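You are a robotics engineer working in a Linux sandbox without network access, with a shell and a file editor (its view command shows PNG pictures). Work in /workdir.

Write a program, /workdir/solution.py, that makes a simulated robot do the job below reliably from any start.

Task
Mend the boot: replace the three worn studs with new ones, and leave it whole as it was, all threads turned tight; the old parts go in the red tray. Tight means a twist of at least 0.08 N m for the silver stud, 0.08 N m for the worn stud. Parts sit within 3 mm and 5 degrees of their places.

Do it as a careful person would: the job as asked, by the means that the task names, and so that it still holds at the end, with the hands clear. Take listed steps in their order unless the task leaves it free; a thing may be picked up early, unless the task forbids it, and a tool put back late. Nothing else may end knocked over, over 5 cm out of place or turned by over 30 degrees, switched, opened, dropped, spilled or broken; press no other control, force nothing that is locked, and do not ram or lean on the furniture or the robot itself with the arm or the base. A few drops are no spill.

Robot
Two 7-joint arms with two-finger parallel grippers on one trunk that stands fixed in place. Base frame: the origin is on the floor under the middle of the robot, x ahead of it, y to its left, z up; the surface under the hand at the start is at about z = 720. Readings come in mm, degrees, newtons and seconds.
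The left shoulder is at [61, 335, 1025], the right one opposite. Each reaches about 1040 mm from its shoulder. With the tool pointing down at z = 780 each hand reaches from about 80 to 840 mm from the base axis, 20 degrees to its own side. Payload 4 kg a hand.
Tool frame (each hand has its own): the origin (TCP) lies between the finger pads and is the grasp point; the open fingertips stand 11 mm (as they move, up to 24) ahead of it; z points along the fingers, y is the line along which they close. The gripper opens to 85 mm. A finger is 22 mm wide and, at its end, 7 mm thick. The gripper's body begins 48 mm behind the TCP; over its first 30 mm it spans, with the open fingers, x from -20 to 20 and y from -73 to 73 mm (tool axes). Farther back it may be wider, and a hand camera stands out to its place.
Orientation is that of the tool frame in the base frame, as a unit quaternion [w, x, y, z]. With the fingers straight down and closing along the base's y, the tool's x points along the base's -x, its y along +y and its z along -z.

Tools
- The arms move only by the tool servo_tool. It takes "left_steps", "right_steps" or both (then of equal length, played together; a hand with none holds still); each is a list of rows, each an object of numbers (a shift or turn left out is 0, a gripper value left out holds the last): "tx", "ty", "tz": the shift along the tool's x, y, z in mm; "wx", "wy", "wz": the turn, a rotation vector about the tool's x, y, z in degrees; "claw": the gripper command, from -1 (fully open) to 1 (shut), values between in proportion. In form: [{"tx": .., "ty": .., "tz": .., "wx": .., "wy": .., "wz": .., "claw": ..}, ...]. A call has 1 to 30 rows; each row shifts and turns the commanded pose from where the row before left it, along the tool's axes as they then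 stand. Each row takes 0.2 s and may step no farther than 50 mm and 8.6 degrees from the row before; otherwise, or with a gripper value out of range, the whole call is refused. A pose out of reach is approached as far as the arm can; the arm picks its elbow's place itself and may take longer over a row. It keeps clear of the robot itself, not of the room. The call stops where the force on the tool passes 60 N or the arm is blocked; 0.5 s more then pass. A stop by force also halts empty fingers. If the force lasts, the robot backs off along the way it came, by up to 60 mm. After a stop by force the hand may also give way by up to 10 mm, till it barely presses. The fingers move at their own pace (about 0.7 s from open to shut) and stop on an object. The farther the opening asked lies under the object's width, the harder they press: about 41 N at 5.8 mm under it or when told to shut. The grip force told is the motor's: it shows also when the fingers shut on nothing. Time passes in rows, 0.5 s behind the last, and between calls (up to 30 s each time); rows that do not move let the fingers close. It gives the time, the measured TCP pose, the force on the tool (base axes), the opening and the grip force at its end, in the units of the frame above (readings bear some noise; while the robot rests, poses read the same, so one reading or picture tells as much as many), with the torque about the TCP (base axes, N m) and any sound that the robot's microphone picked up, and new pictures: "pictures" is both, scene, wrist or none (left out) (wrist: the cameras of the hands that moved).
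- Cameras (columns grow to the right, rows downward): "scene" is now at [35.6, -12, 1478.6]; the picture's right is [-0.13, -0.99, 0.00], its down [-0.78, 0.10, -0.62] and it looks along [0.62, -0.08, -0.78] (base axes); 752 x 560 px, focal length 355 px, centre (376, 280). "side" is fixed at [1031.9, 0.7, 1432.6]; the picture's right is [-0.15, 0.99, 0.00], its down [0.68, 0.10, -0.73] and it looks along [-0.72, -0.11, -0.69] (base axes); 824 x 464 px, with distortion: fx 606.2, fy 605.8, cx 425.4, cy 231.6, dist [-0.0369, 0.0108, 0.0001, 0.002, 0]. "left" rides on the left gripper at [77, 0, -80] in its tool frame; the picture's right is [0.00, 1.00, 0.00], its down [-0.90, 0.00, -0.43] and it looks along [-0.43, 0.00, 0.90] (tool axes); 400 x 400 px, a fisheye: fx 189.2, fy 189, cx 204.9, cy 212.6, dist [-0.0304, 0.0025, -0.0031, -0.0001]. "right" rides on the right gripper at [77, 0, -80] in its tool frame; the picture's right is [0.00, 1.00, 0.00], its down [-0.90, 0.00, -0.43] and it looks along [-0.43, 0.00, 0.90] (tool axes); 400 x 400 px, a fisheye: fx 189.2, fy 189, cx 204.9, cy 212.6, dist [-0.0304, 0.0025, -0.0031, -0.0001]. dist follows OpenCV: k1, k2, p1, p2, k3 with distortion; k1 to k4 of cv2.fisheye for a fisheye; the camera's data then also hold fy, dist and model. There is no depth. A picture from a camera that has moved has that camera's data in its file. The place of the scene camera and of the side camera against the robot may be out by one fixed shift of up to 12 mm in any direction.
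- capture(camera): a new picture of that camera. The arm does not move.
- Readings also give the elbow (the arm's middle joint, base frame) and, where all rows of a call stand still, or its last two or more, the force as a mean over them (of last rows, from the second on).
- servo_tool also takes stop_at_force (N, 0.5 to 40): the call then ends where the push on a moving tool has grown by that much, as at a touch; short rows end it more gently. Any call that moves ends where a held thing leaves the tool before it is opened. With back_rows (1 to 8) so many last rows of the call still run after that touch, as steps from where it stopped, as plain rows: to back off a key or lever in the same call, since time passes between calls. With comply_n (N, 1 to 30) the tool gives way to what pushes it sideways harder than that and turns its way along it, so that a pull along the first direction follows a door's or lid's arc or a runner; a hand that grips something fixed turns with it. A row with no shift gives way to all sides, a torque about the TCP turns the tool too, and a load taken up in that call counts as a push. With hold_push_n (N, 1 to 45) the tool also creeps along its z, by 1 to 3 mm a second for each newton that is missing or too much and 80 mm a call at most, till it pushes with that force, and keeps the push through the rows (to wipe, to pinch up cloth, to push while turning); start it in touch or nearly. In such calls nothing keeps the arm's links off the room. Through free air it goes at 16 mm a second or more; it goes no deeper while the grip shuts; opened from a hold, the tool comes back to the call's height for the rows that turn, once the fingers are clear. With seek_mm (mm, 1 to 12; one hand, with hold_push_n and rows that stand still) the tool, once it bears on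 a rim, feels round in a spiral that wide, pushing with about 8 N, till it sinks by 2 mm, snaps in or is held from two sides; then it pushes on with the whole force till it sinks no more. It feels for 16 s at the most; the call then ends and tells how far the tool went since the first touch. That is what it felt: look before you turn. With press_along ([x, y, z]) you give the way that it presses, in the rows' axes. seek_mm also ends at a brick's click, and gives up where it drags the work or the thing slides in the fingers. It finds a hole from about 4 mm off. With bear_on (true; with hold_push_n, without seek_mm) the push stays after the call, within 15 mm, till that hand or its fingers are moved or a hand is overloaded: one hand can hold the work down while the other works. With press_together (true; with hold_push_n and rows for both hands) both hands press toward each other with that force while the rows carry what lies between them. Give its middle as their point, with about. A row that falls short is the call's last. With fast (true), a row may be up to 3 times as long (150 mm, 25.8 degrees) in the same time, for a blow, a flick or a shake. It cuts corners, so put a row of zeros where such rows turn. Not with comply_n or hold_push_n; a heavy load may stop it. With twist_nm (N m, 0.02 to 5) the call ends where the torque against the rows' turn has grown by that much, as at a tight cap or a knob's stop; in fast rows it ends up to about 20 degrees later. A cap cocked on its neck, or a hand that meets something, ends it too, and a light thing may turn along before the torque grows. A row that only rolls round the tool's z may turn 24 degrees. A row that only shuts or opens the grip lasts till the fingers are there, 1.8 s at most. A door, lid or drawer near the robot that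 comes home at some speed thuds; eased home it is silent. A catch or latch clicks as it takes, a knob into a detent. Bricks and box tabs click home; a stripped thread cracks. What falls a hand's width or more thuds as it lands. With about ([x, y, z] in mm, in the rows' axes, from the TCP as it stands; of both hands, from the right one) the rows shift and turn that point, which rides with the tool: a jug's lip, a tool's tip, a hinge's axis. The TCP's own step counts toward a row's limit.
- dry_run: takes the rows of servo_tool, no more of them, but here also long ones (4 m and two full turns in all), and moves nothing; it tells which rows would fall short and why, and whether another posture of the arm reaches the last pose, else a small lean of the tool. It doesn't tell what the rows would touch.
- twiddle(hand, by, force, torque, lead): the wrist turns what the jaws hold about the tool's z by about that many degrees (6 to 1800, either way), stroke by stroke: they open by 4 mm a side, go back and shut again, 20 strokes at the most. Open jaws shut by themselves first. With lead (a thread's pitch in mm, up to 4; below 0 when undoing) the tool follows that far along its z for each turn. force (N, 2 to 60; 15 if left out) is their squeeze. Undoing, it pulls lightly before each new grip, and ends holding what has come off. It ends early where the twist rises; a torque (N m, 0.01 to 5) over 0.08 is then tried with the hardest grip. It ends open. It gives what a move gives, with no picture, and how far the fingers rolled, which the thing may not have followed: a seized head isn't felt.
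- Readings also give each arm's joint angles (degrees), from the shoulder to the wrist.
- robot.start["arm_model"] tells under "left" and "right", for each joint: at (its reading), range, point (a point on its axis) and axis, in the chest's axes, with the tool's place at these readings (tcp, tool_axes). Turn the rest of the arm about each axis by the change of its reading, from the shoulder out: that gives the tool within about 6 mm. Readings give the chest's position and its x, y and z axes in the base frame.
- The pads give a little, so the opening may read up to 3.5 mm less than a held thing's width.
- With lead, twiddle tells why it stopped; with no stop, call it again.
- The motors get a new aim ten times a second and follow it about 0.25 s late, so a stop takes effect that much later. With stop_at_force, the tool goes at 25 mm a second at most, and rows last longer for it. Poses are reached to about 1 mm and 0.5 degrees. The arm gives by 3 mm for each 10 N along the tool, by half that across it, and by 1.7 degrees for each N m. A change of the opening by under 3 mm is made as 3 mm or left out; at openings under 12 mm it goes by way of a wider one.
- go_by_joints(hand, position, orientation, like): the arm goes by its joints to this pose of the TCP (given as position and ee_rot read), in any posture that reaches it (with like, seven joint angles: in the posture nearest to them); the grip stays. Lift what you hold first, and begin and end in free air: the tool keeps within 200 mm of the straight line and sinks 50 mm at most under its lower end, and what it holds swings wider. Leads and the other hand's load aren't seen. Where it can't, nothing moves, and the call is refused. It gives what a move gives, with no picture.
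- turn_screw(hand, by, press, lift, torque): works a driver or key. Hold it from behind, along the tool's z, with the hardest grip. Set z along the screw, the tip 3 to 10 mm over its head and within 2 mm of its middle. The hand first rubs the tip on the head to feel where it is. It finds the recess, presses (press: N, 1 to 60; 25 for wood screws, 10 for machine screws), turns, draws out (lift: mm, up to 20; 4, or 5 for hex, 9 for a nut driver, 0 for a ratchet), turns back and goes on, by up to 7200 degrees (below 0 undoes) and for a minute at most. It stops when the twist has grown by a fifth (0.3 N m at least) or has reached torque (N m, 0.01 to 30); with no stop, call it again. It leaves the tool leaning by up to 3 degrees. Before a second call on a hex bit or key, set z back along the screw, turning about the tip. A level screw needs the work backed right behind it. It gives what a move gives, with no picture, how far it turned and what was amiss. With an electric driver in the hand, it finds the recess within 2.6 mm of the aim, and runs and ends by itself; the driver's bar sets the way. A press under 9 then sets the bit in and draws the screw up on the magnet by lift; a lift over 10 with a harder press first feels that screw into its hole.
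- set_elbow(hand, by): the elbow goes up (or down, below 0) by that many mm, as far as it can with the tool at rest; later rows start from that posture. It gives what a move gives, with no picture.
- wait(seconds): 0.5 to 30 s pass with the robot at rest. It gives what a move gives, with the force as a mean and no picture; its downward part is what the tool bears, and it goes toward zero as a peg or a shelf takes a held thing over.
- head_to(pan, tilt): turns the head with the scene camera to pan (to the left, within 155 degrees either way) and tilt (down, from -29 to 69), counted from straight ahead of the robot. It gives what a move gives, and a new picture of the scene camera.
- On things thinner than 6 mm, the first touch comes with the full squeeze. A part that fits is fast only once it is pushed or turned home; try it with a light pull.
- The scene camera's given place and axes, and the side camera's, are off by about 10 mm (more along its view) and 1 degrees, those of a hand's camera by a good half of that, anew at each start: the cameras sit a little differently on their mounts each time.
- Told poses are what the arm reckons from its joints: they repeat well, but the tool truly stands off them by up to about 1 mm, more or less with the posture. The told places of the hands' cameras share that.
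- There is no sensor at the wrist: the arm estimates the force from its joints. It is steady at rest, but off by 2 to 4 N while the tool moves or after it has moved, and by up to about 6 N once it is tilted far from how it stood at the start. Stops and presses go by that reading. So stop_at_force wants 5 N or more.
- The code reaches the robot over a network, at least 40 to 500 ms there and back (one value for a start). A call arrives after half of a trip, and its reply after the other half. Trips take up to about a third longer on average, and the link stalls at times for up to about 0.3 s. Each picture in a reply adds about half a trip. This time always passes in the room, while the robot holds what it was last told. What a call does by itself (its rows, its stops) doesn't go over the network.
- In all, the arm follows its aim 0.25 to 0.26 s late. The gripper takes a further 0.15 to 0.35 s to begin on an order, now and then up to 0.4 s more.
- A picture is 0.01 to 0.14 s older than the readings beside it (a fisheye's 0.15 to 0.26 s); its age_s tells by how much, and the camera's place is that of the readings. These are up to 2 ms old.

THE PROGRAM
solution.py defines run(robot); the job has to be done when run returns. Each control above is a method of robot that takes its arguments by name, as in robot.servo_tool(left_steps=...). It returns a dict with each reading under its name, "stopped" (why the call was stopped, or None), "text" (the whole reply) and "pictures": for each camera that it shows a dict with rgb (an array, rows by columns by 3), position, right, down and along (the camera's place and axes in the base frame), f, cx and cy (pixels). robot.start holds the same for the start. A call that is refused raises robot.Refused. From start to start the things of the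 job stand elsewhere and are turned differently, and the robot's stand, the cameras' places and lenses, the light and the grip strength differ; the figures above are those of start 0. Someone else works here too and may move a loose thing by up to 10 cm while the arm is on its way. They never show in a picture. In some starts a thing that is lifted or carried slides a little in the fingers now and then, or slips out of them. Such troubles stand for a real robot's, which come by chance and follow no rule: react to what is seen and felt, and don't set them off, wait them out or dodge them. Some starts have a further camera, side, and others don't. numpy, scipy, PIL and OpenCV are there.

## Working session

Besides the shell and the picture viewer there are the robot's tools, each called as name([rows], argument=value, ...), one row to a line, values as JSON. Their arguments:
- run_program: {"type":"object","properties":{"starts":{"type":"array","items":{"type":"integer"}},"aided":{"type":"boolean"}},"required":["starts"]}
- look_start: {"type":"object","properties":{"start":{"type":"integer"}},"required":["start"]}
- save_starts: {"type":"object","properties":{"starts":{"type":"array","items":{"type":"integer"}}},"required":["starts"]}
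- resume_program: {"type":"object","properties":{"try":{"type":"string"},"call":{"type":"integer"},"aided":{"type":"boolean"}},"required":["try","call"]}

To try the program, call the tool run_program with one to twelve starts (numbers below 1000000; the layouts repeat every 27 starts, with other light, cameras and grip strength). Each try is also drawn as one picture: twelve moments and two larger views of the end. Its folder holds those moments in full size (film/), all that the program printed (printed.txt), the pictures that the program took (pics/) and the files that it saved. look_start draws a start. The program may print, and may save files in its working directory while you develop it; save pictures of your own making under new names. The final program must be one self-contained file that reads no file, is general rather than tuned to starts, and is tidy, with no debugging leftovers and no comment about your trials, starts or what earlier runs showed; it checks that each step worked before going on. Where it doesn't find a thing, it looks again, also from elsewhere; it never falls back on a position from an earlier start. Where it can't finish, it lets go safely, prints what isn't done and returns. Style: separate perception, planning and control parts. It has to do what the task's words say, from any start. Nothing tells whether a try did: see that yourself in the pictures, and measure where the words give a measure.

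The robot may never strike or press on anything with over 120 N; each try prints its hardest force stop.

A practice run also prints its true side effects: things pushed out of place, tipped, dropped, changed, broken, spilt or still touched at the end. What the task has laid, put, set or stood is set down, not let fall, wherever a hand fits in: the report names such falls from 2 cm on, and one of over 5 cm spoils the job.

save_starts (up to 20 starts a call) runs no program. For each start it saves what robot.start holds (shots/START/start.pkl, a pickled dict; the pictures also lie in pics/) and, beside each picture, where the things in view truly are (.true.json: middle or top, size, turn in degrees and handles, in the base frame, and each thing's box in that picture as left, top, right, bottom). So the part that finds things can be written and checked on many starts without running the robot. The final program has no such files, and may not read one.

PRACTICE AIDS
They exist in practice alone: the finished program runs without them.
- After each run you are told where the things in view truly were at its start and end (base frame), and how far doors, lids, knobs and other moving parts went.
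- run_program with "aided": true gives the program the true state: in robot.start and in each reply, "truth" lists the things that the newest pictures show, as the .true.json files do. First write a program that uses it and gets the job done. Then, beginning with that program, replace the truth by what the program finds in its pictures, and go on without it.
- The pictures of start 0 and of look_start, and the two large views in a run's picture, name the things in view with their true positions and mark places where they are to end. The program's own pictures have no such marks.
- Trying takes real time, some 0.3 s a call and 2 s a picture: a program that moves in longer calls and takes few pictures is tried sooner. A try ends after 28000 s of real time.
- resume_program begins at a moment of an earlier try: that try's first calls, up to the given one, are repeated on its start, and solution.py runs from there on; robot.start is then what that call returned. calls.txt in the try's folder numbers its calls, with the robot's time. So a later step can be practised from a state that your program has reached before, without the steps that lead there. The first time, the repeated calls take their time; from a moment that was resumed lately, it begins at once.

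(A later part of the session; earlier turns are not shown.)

run_program(starts=[208,209,210,211,212,213,214,215,216,217,218,219])

```text
start 208: the program ran to its end; ended at 1315 s after 537 calls; force stops 0; side effects: none; picture: runs/051_start208/film.png
truly, at the start (base frame, mm): silver stud middle [564.0, -182.0, 738.0], turned 94.0 degrees; silver stud middle [686.0, -7.0, 858.0], turned -90.0 degrees; silver stud middle [634.0, -150.0, 858.0], turned -90.0 degrees; silver stud middle [757.0, -107.0, 737.0], turned 32.0 degrees; silver stud middle [527.0, -105.0, 737.0], turned 131.0 degrees; silver stud middle [693.0, -207.0, 858.0], turned -90.0 degrees; worn stud middle [644.0, -7.0, 856.0], turned -90.0 degrees; worn stud middle [693.0, -150.0, 856.0], turned -90.0 degrees; worn stud middle [641.0, -207.0, 856.0], turned -90.0 degrees; stud tray top [515.0, 55.0, 733.0], turned -90.0 degrees; red tray middle [515.0, 55.0, 740.0], turned -90.0 degrees; blue football boot middle [665.0, -115.0, 790.0], turned -90.0 degrees; new rubber outsole middle [620.0, 220.0, 731.0], turned -180.0 degrees; stud changing board middle [615.0, -115.0, 730.0], turned -90.0 degrees
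truly, at the end (base frame, mm): silver stud middle [693.0, -151.0, 858.0], turned -20.0 degrees; silver stud middle [686.0, -8.0, 858.0], turned -90.0 degrees; silver stud middle [634.0, -150.0, 858.0], turned -90.0 degrees; silver stud middle [644.0, -7.0, 858.0], turned -67.0 degrees; silver stud middle [641.0, -207.0, 858.0], turned -83.0 degrees; silver stud middle [693.0, -208.0, 858.0], turned -90.0 degrees; worn stud middle [513.0, 54.0, 742.0], turned 180.0 degrees; worn stud middle [514.0, 21.0, 742.0], turned -180.0 degrees; worn stud middle [514.0, 89.0, 742.0], turned -180.0 degrees; stud tray top [515.0, 55.0, 733.0], turned -90.0 degrees; lasted black shoe middle [515.0, 490.0, 786.0], turned -90.0 degrees; soling cradle middle [515.0, 490.0, 754.0], turned -90.0 degrees; brown leather quarter middle [660.0, 703.0, 721.0], turned 90.0 degrees; black shoe upper middle [772.0, 630.0, 756.0], turned 128.0 degrees
Setback: the stud slipped out of the fingers.

start 209: the program ran to its end; ended at 1211 s after 480 calls; force stops 0; side effects: none; picture: runs/051_start209/film.png
truly, at the start (base frame, mm): silver stud middle [583.0, -103.0, 737.0], turned 63.0 degrees; silver stud middle [686.0, 93.0, 858.0], turned -90.0 degrees; silver stud middle [634.0, -50.0, 858.0], turned -90.0 degrees; silver stud middle [813.0, -140.0, 728.0], turned -1.0 degrees; silver stud middle [581.0, -156.0, 737.0], turned 37.0 degrees; silver stud middle [693.0, -107.0, 858.0], turned -90.0 degrees; worn stud middle [644.0, 93.0, 856.0], turned -90.0 degrees; worn stud middle [693.0, -50.0, 856.0], turned -90.0 degrees; worn stud middle [641.0, -107.0, 856.0], turned -90.0 degrees; stud tray top [504.0, 14.0, 733.0], turned -123.0 degrees; blue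 football boot middle [665.0, -15.0, 790.0], turned -90.0 degrees; red tray middle [504.0, 14.0, 740.0], turned -123.0 degrees; new rubber outsole middle [620.0, 320.0, 731.0], turned -180.0 degrees; stud changing board middle [615.0, -15.0, 730.0], turned -90.0 degrees
truly, at the end (base frame, mm): silver stud middle [639.0, -106.0, 858.0], turned -74.0 degrees; silver stud middle [686.0, 93.0, 858.0], turned -91.0 degrees; silver stud middle [632.0, -49.0, 858.0], turned -91.0 degrees; silver stud middle [644.0, 94.0, 858.0], turned 121.0 degrees; silver stud middle [691.0, -50.0, 858.0], turned -71.0 degrees; silver stud middle [691.0, -107.0, 858.0], turned -91.0 degrees; worn stud middle [505.0, 14.0, 742.0], turned -34.0 degrees; worn stud middle [485.0, -15.0, 742.0], turned 148.0 degrees; worn stud middle [522.0, 43.0, 742.0], turned 147.0 degrees; stud tray top [504.0, 14.0, 733.0], turned -123.0 degrees; lasted black shoe middle [515.0, 590.0, 786.0], turned -90.0 degrees; soling cradle middle [515.0, 590.0, 754.0], turned -90.0 degrees; new rubber outsole middle [620.0, 320.0, 731.0], turned -180.0 degrees

start 210: the program ran to its end; ended at 1473 s after 559 calls; force stops 0; side effects: none; picture: runs/051_start210/film.png
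truly, at the start (base frame, mm): silver stud middle [706.0, 69.0, 737.0], turned -37.0 degrees; silver stud middle [686.0, -7.0, 858.0], turned -90.0 degrees; silver stud middle [634.0, -150.0, 858.0], turned -90.0 degrees; silver stud middle [585.0, -357.0, 737.0], turned -159.0 degrees; silver stud middle [580.0, -150.0, 737.0], turned -150.0 degrees; silver stud middle [693.0, -207.0, 858.0], turned -90.0 degrees; worn stud middle [644.0, -7.0, 856.0], turned -90.0 degrees; worn stud middle [693.0, -150.0, 856.0], turned -90.0 degrees; worn stud middle [641.0, -207.0, 856.0], turned -90.0 degrees; stud tray top [515.0, 55.0, 733.0], turned -90.0 degrees; red tray middle [515.0, 55.0, 740.0], turned -90.0 degrees; new rubber outsole middle [620.0, 220.0, 731.0], turned -180.0 degrees; blue football boot middle [665.0, -115.0, 790.0], turned -90.0 degrees
truly, at the end (base frame, mm): silver stud middle [646.0, -10.0, 858.0], turned 112.0 degrees; silver stud middle [688.0, -10.0, 858.0], turned -90.0 degrees; silver stud middle [637.0, -153.0, 858.0], turned -90.0 degrees; silver stud middle [696.0, -153.0, 858.0], turned -79.0 degrees; silver stud middle [644.0, -210.0, 858.0], turned 96.0 degrees; silver stud middle [696.0, -210.0, 858.0], turned -90.0 degrees; worn stud middle [515.0, 53.0, 742.0], turned 120.0 degrees; worn stud middle [515.0, 18.0, 742.0], turned 180.0 degrees; worn stud middle [516.0, 87.0, 742.0], turned 180.0 degrees; stud tray top [516.0, 54.0, 733.0], turned -90.0 degrees; lasted black shoe middle [515.0, 490.0, 786.0], turned -90.0 degrees; soling cradle middle [515.0, 490.0, 754.0], turned -90.0 degrees; black shoe upper middle [772.0, 630.0, 756.0], turned 128.0 degrees
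Setback: the stud is no longer where it was.

start 211: the program ran to its end; ended at 1217 s after 492 calls; force stops 0; side effects: none; picture: runs/051_start211/film.png
truly, at the start (base frame, mm): silver stud middle [594.0, -29.0, 737.0], turned 113.0 degrees; silver stud middle [686.0, -107.0, 858.0], turned -90.0 degrees; silver stud middle [634.0, -250.0, 858.0], turned -90.0 degrees; silver stud middle [712.0, -397.0, 737.0], turned -126.0 degrees; silver stud middle [754.0, -344.0, 737.0], turned -157.0 degrees; silver stud middle [693.0, -307.0, 858.0], turned -90.0 degrees; worn stud middle [644.0, -107.0, 856.0], turned -90.0 degrees; worn stud middle [693.0, -250.0, 856.0], turned -90.0 degrees; worn stud middle [641.0, -307.0, 856.0], turned -90.0 degrees; stud tray top [512.0, -174.0, 733.0], turned 122.0 degrees; blue football boot middle [665.0, -215.0, 790.0], turned -90.0 degrees; red tray middle [512.0, -174.0, 740.0], turned 122.0 degrees; stud changing board middle [615.0, -215.0, 730.0], turned -90.0 degrees
truly, at the end (base frame, mm): silver stud middle [646.0, -106.0, 858.0], turned -75.0 degrees; silver stud middle [688.0, -106.0, 858.0], turned -90.0 degrees; silver stud middle [636.0, -249.0, 858.0], turned -90.0 degrees; silver stud middle [643.0, -306.0, 858.0], turned -94.0 degrees; silver stud middle [695.0, -249.0, 858.0], turned -88.0 degrees; silver stud middle [695.0, -306.0, 858.0], turned -90.0 degrees; worn stud middle [496.0, -145.0, 742.0], turned 31.0 degrees; worn stud middle [514.0, -175.0, 742.0], turned 32.0 degrees; worn stud middle [533.0, -203.0, 742.0], turned 31.0 degrees; stud tray top [513.0, -173.0, 733.0], turned 122.0 degrees; lasted black shoe middle [515.0, 390.0, 786.0], turned -90.0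 degrees; soling cradle middle [515.0, 390.0, 754.0], turned -90.0 degrees; brown leather quarter middle [660.0, 603.0, 721.0], turned 90.0 degrees; black shoe upper middle [772.0, 530.0, 756.0], turned 128.0 degrees; grey leather offcut middle [736.0, 639.0, 721.0], turned 90.0 degrees; stud changing board middle [616.0, -214.0, 730.0], turned -90.0 degrees

start 212: the program ran to its end; ended at 1293 s after 519 calls; force stops 0; side effects: none; picture: runs/051_start212/film.png
truly, at the start (base frame, mm): silver stud middle [513.0, -65.0, 737.0], turned 14.0 degrees; silver stud middle [686.0, 93.0, 858.0], turned -90.0 degrees; silver stud middle [634.0, -50.0, 858.0], turned -90.0 degrees; silver stud middle [743.0, -159.0, 737.0], turned -28.0 degrees; silver stud middle [455.0, -205.0, 737.0], turned 123.0 degrees; silver stud middle [693.0, -107.0, 858.0], turned -90.0 degrees; worn stud middle [644.0, 93.0, 856.0], turned -90.0 degrees; worn stud middle [693.0, -50.0, 856.0], turned -90.0 degrees; worn stud middle [641.0, -107.0, 856.0], turned -90.0 degrees; stud tray top [517.0, 46.0, 733.0], turned -177.0 degrees; red tray middle [517.0, 46.0, 740.0], turned -177.0 degrees; blue football boot middle [665.0, -15.0, 790.0], turned -90.0 degrees; stud changing board middle [615.0, -15.0, 730.0], turned -90.0 degrees; new rubber outsole middle [620.0, 320.0, 731.0], turned -180.0 degrees
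truly, at the end (base frame, mm): silver stud middle [694.0, -50.0, 858.0], turned -73.0 degrees; silver stud middle [687.0, 93.0, 858.0], turned -90.0 degrees; silver stud middle [635.0, -50.0, 858.0], turned -90.0 degrees; silver stud middle [645.0, 93.0, 858.0], turned -59.0 degrees; silver stud middle [642.0, -107.0, 858.0], turned -74.0 degrees; silver stud middle [694.0, -107.0, 858.0], turned -90.0 degrees; worn stud middle [517.0, 46.0, 742.0], turned -88.0 degrees; worn stud middle [551.0, 47.0, 742.0], turned -88.0 degrees; worn stud middle [484.0, 44.0, 742.0], turned 92.0 degrees; stud tray top [517.0, 46.0, 733.0], turned -177.0 degrees; lasted black shoe middle [515.0, 590.0, 786.0], turned -90.0 degrees; soling cradle middle [515.0, 590.0, 754.0], turned -90.0 degrees; new rubber outsole middle [620.0, 320.0, 731.0], turned -180.0 degrees

start 213: the program ran to its end; ended at 1259 s after 516 calls; force stops 0; side effects: none; picture: runs/051_start213/film.png
truly, at the start (base frame, mm): silver stud middle [758.0, -442.0, 737.0], turned 75.0 degrees; silver stud middle [564.0, -543.0, 858.0], turned 90.0 degrees; silver stud middle [616.0, -400.0, 858.0], turned 90.0 degrees; silver stud middle [679.0, -281.0, 737.0], turned -90.0 degrees; silver stud middle [492.0, -330.0, 737.0], turned -41.0 degrees; silver stud middle [557.0, -343.0, 858.0], turned 90.0 degrees; worn stud middle [606.0, -543.0, 856.0], turned 90.0 degrees; worn stud middle [557.0, -400.0, 856.0], turned 90.0 degrees; worn stud middle [609.0, -343.0, 856.0], turned 90.0 degrees; stud tray top [724.0, -543.0, 733.0], turned -157.0 degrees; blue football boot middle [585.0, -435.0, 790.0], turned 90.0 degrees; new rubber outsole middle [630.0, -770.0, 731.0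], turned 0.0 degrees; red tray middle [724.0, -543.0, 740.0], turned -157.0 degrees; stud changing board middle [635.0, -435.0, 730.0], turned 90.0 degrees; order sheet middle [330.0, -840.0, 720.0], its own corners [[231.0, -777.0, 720.0], [220.0, -881.0, 720.0], [429.0, -903.0, 720.0], [440.0, -799.0, 721.0]], 100% lying open
truly, at the end (base frame, mm): silver stud middle [611.0, -346.0, 858.0], turned -97.0 degrees; silver stud middle [566.0, -546.0, 858.0], turned 90.0 degrees; silver stud middle [618.0, -403.0, 858.0], turned 90.0 degrees; silver stud middle [559.0, -403.0, 858.0], turned 76.0 degrees; silver stud middle [608.0, -546.0, 858.0], turned 63.0 degrees; silver stud middle [559.0, -346.0, 858.0], turned 90.0 degrees; worn stud middle [744.0, -546.0, 742.0], turned -157.0 degrees; worn stud middle [694.0, -557.0, 742.0], turned -67.0 degrees; worn stud middle [734.0, -521.0, 742.0], turned -157.0 degrees; stud tray top [725.0, -544.0, 733.0], turned -157.0 degrees; blue football boot middle [587.0, -438.0, 790.0], turned 90.0 degrees; stud changing board middle [636.0, -436.0, 730.0], turned 90.0 degrees; red tray middle [725.0, -544.0, 740.0], turned -157.0 degrees; new rubber outsole middle [630.0, -770.0, 731.0], turned 0.0 degrees
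Setback: the stud is no longer where it was.

start 214: the program ran to its end; ended at 1455 s after 599 calls; force stops 0; side effects: none; picture: runs/051_start214/film.png
truly, at the start (base frame, mm): silver stud middle [598.0, -190.0, 737.0], turned 47.0 degrees; silver stud middle [686.0, 143.0, 858.0], turned -90.0 degrees; silver stud middle [634.0, 0.0, 858.0], turned -90.0 degrees; silver stud middle [568.0, 53.0, 737.0], turned 171.0 degrees; silver stud middle [507.0, -214.0, 738.0], turned 44.0 degrees; silver stud middle [693.0, -57.0, 858.0], turned -90.0 degrees; worn stud middle [644.0, 143.0, 856.0], turned -90.0 degrees; worn stud middle [693.0, 0.0, 856.0], turned -90.0 degrees; worn stud middle [641.0, -57.0, 856.0], turned -90.0 degrees; stud tray top [515.0, 205.0, 733.0], turned -90.0 degrees; red tray middle [515.0, 205.0, 740.0], turned -90.0 degrees
truly, at the end (base frame, mm): silver stud middle [692.0, 0.0, 858.0], turned 82.0 degrees; silver stud middle [685.0, 143.0, 858.0], turned -90.0 degrees; silver stud middle [633.0, 0.0, 858.0], turned -90.0 degrees; silver stud middle [640.0, -57.0, 858.0], turned 94.0 degrees; silver stud middle [643.0, 143.0, 858.0], turned -55.0 degrees; silver stud middle [692.0, -57.0, 858.0], turned -90.0 degrees; worn stud middle [533.0, 220.0, 742.0], turned 89.0 degrees; worn stud middle [498.0, 220.0, 741.0], turned 154.0 degrees; worn stud middle [513.0, 172.0, 742.0], turned -180.0 degrees; stud tray top [515.0, 205.0, 733.0], turned -90.0 degrees; lasted black shoe middle [515.0, 640.0, 786.0], turned -90.0 degrees; soling cradle middle [515.0, 640.0, 754.0], turned -90.0 degrees; new rubber outsole middle [620.0, 370.0, 731.0], turned -180.0 degrees; red tray middle [515.0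, 205.0, 740.0], turned -90.0 degrees

start 215: the program ran to its end; ended at 1367 s after 559 calls; force stops 0; side effects: none; picture: runs/051_start215/film.png
truly, at the start (base frame, mm): silver stud middle [575.0, -164.0, 737.0], turned 106.0 degrees; silver stud middle [686.0, 143.0, 858.0], turned -90.0 degrees; silver stud middle [634.0, 0.0, 858.0], turned -90.0 degrees; silver stud middle [562.0, 108.0, 737.0], turned -39.0 degrees; silver stud middle [506.0, 67.0, 737.0], turned 32.0 degrees; silver stud middle [693.0, -57.0, 858.0], turned -90.0 degrees; worn stud middle [644.0, 143.0, 856.0], turned -90.0 degrees; worn stud middle [693.0, 0.0, 856.0], turned -90.0 degrees; worn stud middle [641.0, -57.0, 856.0], turned -90.0 degrees; stud tray top [515.0, 205.0, 733.0], turned -90.0 degrees; red tray middle [515.0, 205.0, 740.0], turned -90.0 degrees; blue football boot middle [665.0, 35.0, 790.0], turned -90.0 degrees; new rubber outsole middle [620.0, 370.0, 731.0], turned -180.0 degrees; stud changing board middle [615.0, 35.0, 730.0], turned -90.0 degrees
truly, at the end (base frame, mm): silver stud middle [638.0, -58.0, 858.0], turned 110.0 degrees; silver stud middle [685.0, 142.0, 858.0], turned -91.0 degrees; silver stud middle [632.0, -1.0, 858.0], turned -91.0 degrees; silver stud middle [691.0, -1.0, 858.0], turned -99.0 degrees; silver stud middle [643.0, 142.0, 858.0], turned 127.0 degrees; silver stud middle [690.0, -58.0, 858.0], turned -91.0 degrees; worn stud middle [533.0, 221.0, 742.0], turned 90.0 degrees; worn stud middle [497.0, 219.0, 741.0], turned 154.0 degrees; worn stud middle [515.0, 170.0, 742.0], turned -180.0 degrees; stud tray top [515.0, 205.0, 733.0], turned -90.0 degrees; lasted black shoe middle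 [515.0, 640.0, 786.0], turned -90.0 degrees; soling cradle middle [515.0, 640.0, 754.0], turned -90.0 degrees; new rubber outsole middle [620.0, 370.0, 731.0], turned -180.0 degrees; red tray middle [515.0, 205.0, 740.0], turned -90.0 degrees

start 216: the program ran to its end; ended at 1279 s after 493 calls; force stops 0; side effects: none; picture: runs/051_start216/film.png
truly, at the start (base frame, mm): silver stud middle [590.0, -254.0, 737.0], turned 157.0 degrees; silver stud middle [686.0, 93.0, 858.0], turned -90.0 degrees; silver stud middle [634.0, -50.0, 858.0], turned -90.0 degrees; silver stud middle [575.0, -180.0, 737.0], turned 28.0 degrees; silver stud middle [482.0, -22.0, 737.0], turned 119.0 degrees; silver stud middle [693.0, -107.0, 858.0], turned -90.0 degrees; worn stud middle [644.0, 93.0, 856.0], turned -90.0 degrees; worn stud middle [693.0, -50.0, 856.0], turned -90.0 degrees; worn stud middle [641.0, -107.0, 856.0], turned -90.0 degrees; stud tray top [528.0, 79.0, 733.0], turned -21.0 degrees; red tray middle [528.0, 79.0, 740.0], turned -21.0 degrees; blue football boot middle [665.0, -15.0, 790.0], turned -90.0 degrees
truly, at the end (base frame, mm): silver stud middle [694.0, -49.0, 858.0], turned -70.0 degrees; silver stud middle [686.0, 93.0, 858.0], turned -90.0 degrees; silver stud middle [635.0, -50.0, 858.0], turned -90.0 degrees; silver stud middle [643.0, -107.0, 858.0], turned 105.0 degrees; silver stud middle [644.0, 93.0, 858.0], turned 62.0 degrees; silver stud middle [695.0, -106.0, 858.0], turned -90.0 degrees; worn stud middle [528.0, 78.0, 742.0], turned 38.0 degrees; worn stud middle [560.0, 67.0, 742.0], turned -112.0 degrees; worn stud middle [498.0, 91.0, 742.0], turned 68.0 degrees; stud tray top [528.0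, 79.0, 733.0], turned -21.0 degrees; lasted black shoe middle [515.0, 590.0, 786.0], turned -90.0 degrees; soling cradle middle [515.0, 590.0, 754.0], turned -90.0 degrees; new rubber outsole middle [620.0, 320.0, 731.0], turned -180.0 degrees

start 217: the program ran to its end; ended at 1410 s after 515 calls; force stops 0; side effects: none; picture: runs/051_start217/film.png
truly, at the start (base frame, mm): silver stud middle [707.0, -218.0, 737.0], turned 152.0 degrees; silver stud middle [686.0, 93.0, 858.0], turned -90.0 degrees; silver stud middle [634.0, -50.0, 858.0], turned -90.0 degrees; silver stud middle [531.0, 27.0, 737.0], turned -114.0 degrees; silver stud middle [518.0, -25.0, 737.0], turned -15.0 degrees; silver stud middle [693.0, -107.0, 858.0], turned -90.0 degrees; worn stud middle [644.0, 93.0, 856.0], turned -90.0 degrees; worn stud middle [693.0, -50.0, 856.0], turned -90.0 degrees; worn stud middle [641.0, -107.0, 856.0], turned -90.0 degrees; stud tray top [515.0, 155.0, 733.0], turned -90.0 degrees; red tray middle [515.0, 155.0, 740.0], turned -90.0 degrees
truly, at the end (base frame, mm): silver stud middle [644.0, 94.0, 858.0], turned 61.0 degrees; silver stud middle [686.0, 95.0, 858.0], turned -90.0 degrees; silver stud middle [635.0, -49.0, 858.0], turned -90.0 degrees; silver stud middle [643.0, -106.0, 858.0], turned -14.0 degrees; silver stud middle [694.0, -48.0, 858.0], turned 110.0 degrees; silver stud middle [695.0, -105.0, 858.0], turned -90.0 degrees; worn stud middle [514.0, 154.0, 742.0], turned 0.0 degrees; worn stud middle [516.0, 123.0, 742.0], turned -180.0 degrees; worn stud middle [515.0, 191.0, 742.0], turned 180.0 degrees; stud tray top [515.0, 156.0, 733.0], turned -90.0 degrees; lasted black shoe middle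 [515.0, 590.0, 786.0], turned -90.0 degrees; soling cradle middle [515.0, 590.0, 754.0], turned -90.0 degrees; new rubber outsole middle [620.0, 320.0, 731.0], turned -180.0 degrees
Setback: the stud slipped out of the fingers.

start 218: the program ran to its end; ended at 1305 s after 524 calls; force stops 0; side effects: none; picture: runs/051_start218/film.png
truly, at the start (base frame, mm): silver stud middle [582.0, -176.0, 737.0], turned 51.0 degrees; silver stud middle [686.0, 93.0, 858.0], turned -90.0 degrees; silver stud middle [634.0, -50.0, 858.0], turned -90.0 degrees; silver stud middle [492.0, -273.0, 738.0], turned -171.0 degrees; silver stud middle [460.0, -193.0, 738.0], turned -172.0 degrees; silver stud middle [693.0, -107.0, 858.0], turned -90.0 degrees; worn stud middle [644.0, 93.0, 856.0], turned -90.0 degrees; worn stud middle [693.0, -50.0, 856.0], turned -90.0 degrees; worn stud middle [641.0, -107.0, 856.0], turned -90.0 degrees; stud tray top [516.0, 68.0, 733.0], turned -142.0 degrees; red tray middle [516.0, 68.0, 740.0], turned -142.0 degrees; blue football boot middle [665.0, -15.0, 790.0], turned -90.0 degrees; stud changing board middle [615.0, -15.0, 730.0], turned -90.0 degrees
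truly, at the end (base frame, mm): silver stud middle [641.0, -107.0, 858.0], turned 45.0 degrees; silver stud middle [686.0, 94.0, 858.0], turned -90.0 degrees; silver stud middle [634.0, -50.0, 858.0], turned -90.0 degrees; silver stud middle [644.0, 93.0, 858.0], turned -59.0 degrees; silver stud middle [693.0, -49.0, 858.0], turned -72.0 degrees; silver stud middle [693.0, -106.0, 858.0], turned -90.0 degrees; worn stud middle [516.0, 67.0, 742.0], turned 128.0 degrees; worn stud middle [490.0, 47.0, 742.0], turned 128.0 degrees; worn stud middle [543.0, 89.0, 742.0], turned 128.0 degrees; stud tray top [516.0, 68.0, 733.0], turned -142.0 degrees; lasted black shoe middle [515.0, 590.0, 786.0], turned -90.0 degrees; soling cradle middle [515.0, 590.0, 754.0], turned -90.0 degrees; new rubber outsole middle [620.0, 320.0, 731.0], turned -180.0 degrees
Setback: the stud slipped out of the fingers.

start 219: the program ran to its end; ended at 1294 s after 496 calls; force stops 0; side effects: none; picture: runs/051_start219/film.png
truly, at the start (base frame, mm): silver stud middle [454.0, -349.0, 728.0], turned 174.0 degrees; silver stud middle [564.0, -543.0, 858.0], turned 90.0 degrees; silver stud middle [616.0, -400.0, 858.0], turned 90.0 degrees; silver stud middle [644.0, -186.0, 737.0], turned 161.0 degrees; silver stud middle [706.0, -372.0, 737.0], turned 71.0 degrees; silver stud middle [557.0, -343.0, 858.0], turned 90.0 degrees; worn stud middle [606.0, -543.0, 856.0], turned 90.0 degrees; worn stud middle [557.0, -400.0, 856.0], turned 90.0 degrees; worn stud middle [609.0, -343.0, 856.0], turned 90.0 degrees; stud tray top [728.0, -461.0, 733.0], turned 36.0 degrees; blue football boot middle [585.0, -435.0, 790.0], turned 90.0 degrees
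truly, at the end (base frame, mm): silver stud middle [606.0, -544.0, 858.0], turned -56.0 degrees; silver stud middle [564.0, -544.0, 858.0], turned 90.0 degrees; silver stud middle [616.0, -401.0, 858.0], turned 90.0 degrees; silver stud middle [609.0, -344.0, 858.0], turned 83.0 degrees; silver stud middle [557.0, -401.0, 858.0], turned 75.0 degrees; silver stud middle [557.0, -344.0, 858.0], turned 90.0 degrees; worn stud middle [729.0, -460.0, 742.0], turned -54.0 degrees; worn stud middle [755.0, -441.0, 742.0], turned -55.0 degrees; worn stud middle [701.0, -480.0, 742.0], turned -55.0 degrees; stud tray top [728.0, -462.0, 733.0], turned 36.0 degrees; blue football boot middle [585.0, -436.0, 790.0], turned 90.0 degrees; stud changing board middle [635.0, -436.0, 730.0], turned 90.0 degrees; red tray middle [728.0, -462.0, 740.0], turned 36.0 degrees; new rubber outsole middle [630.0, -770.0, 731.0], turned 0.0 degrees
```

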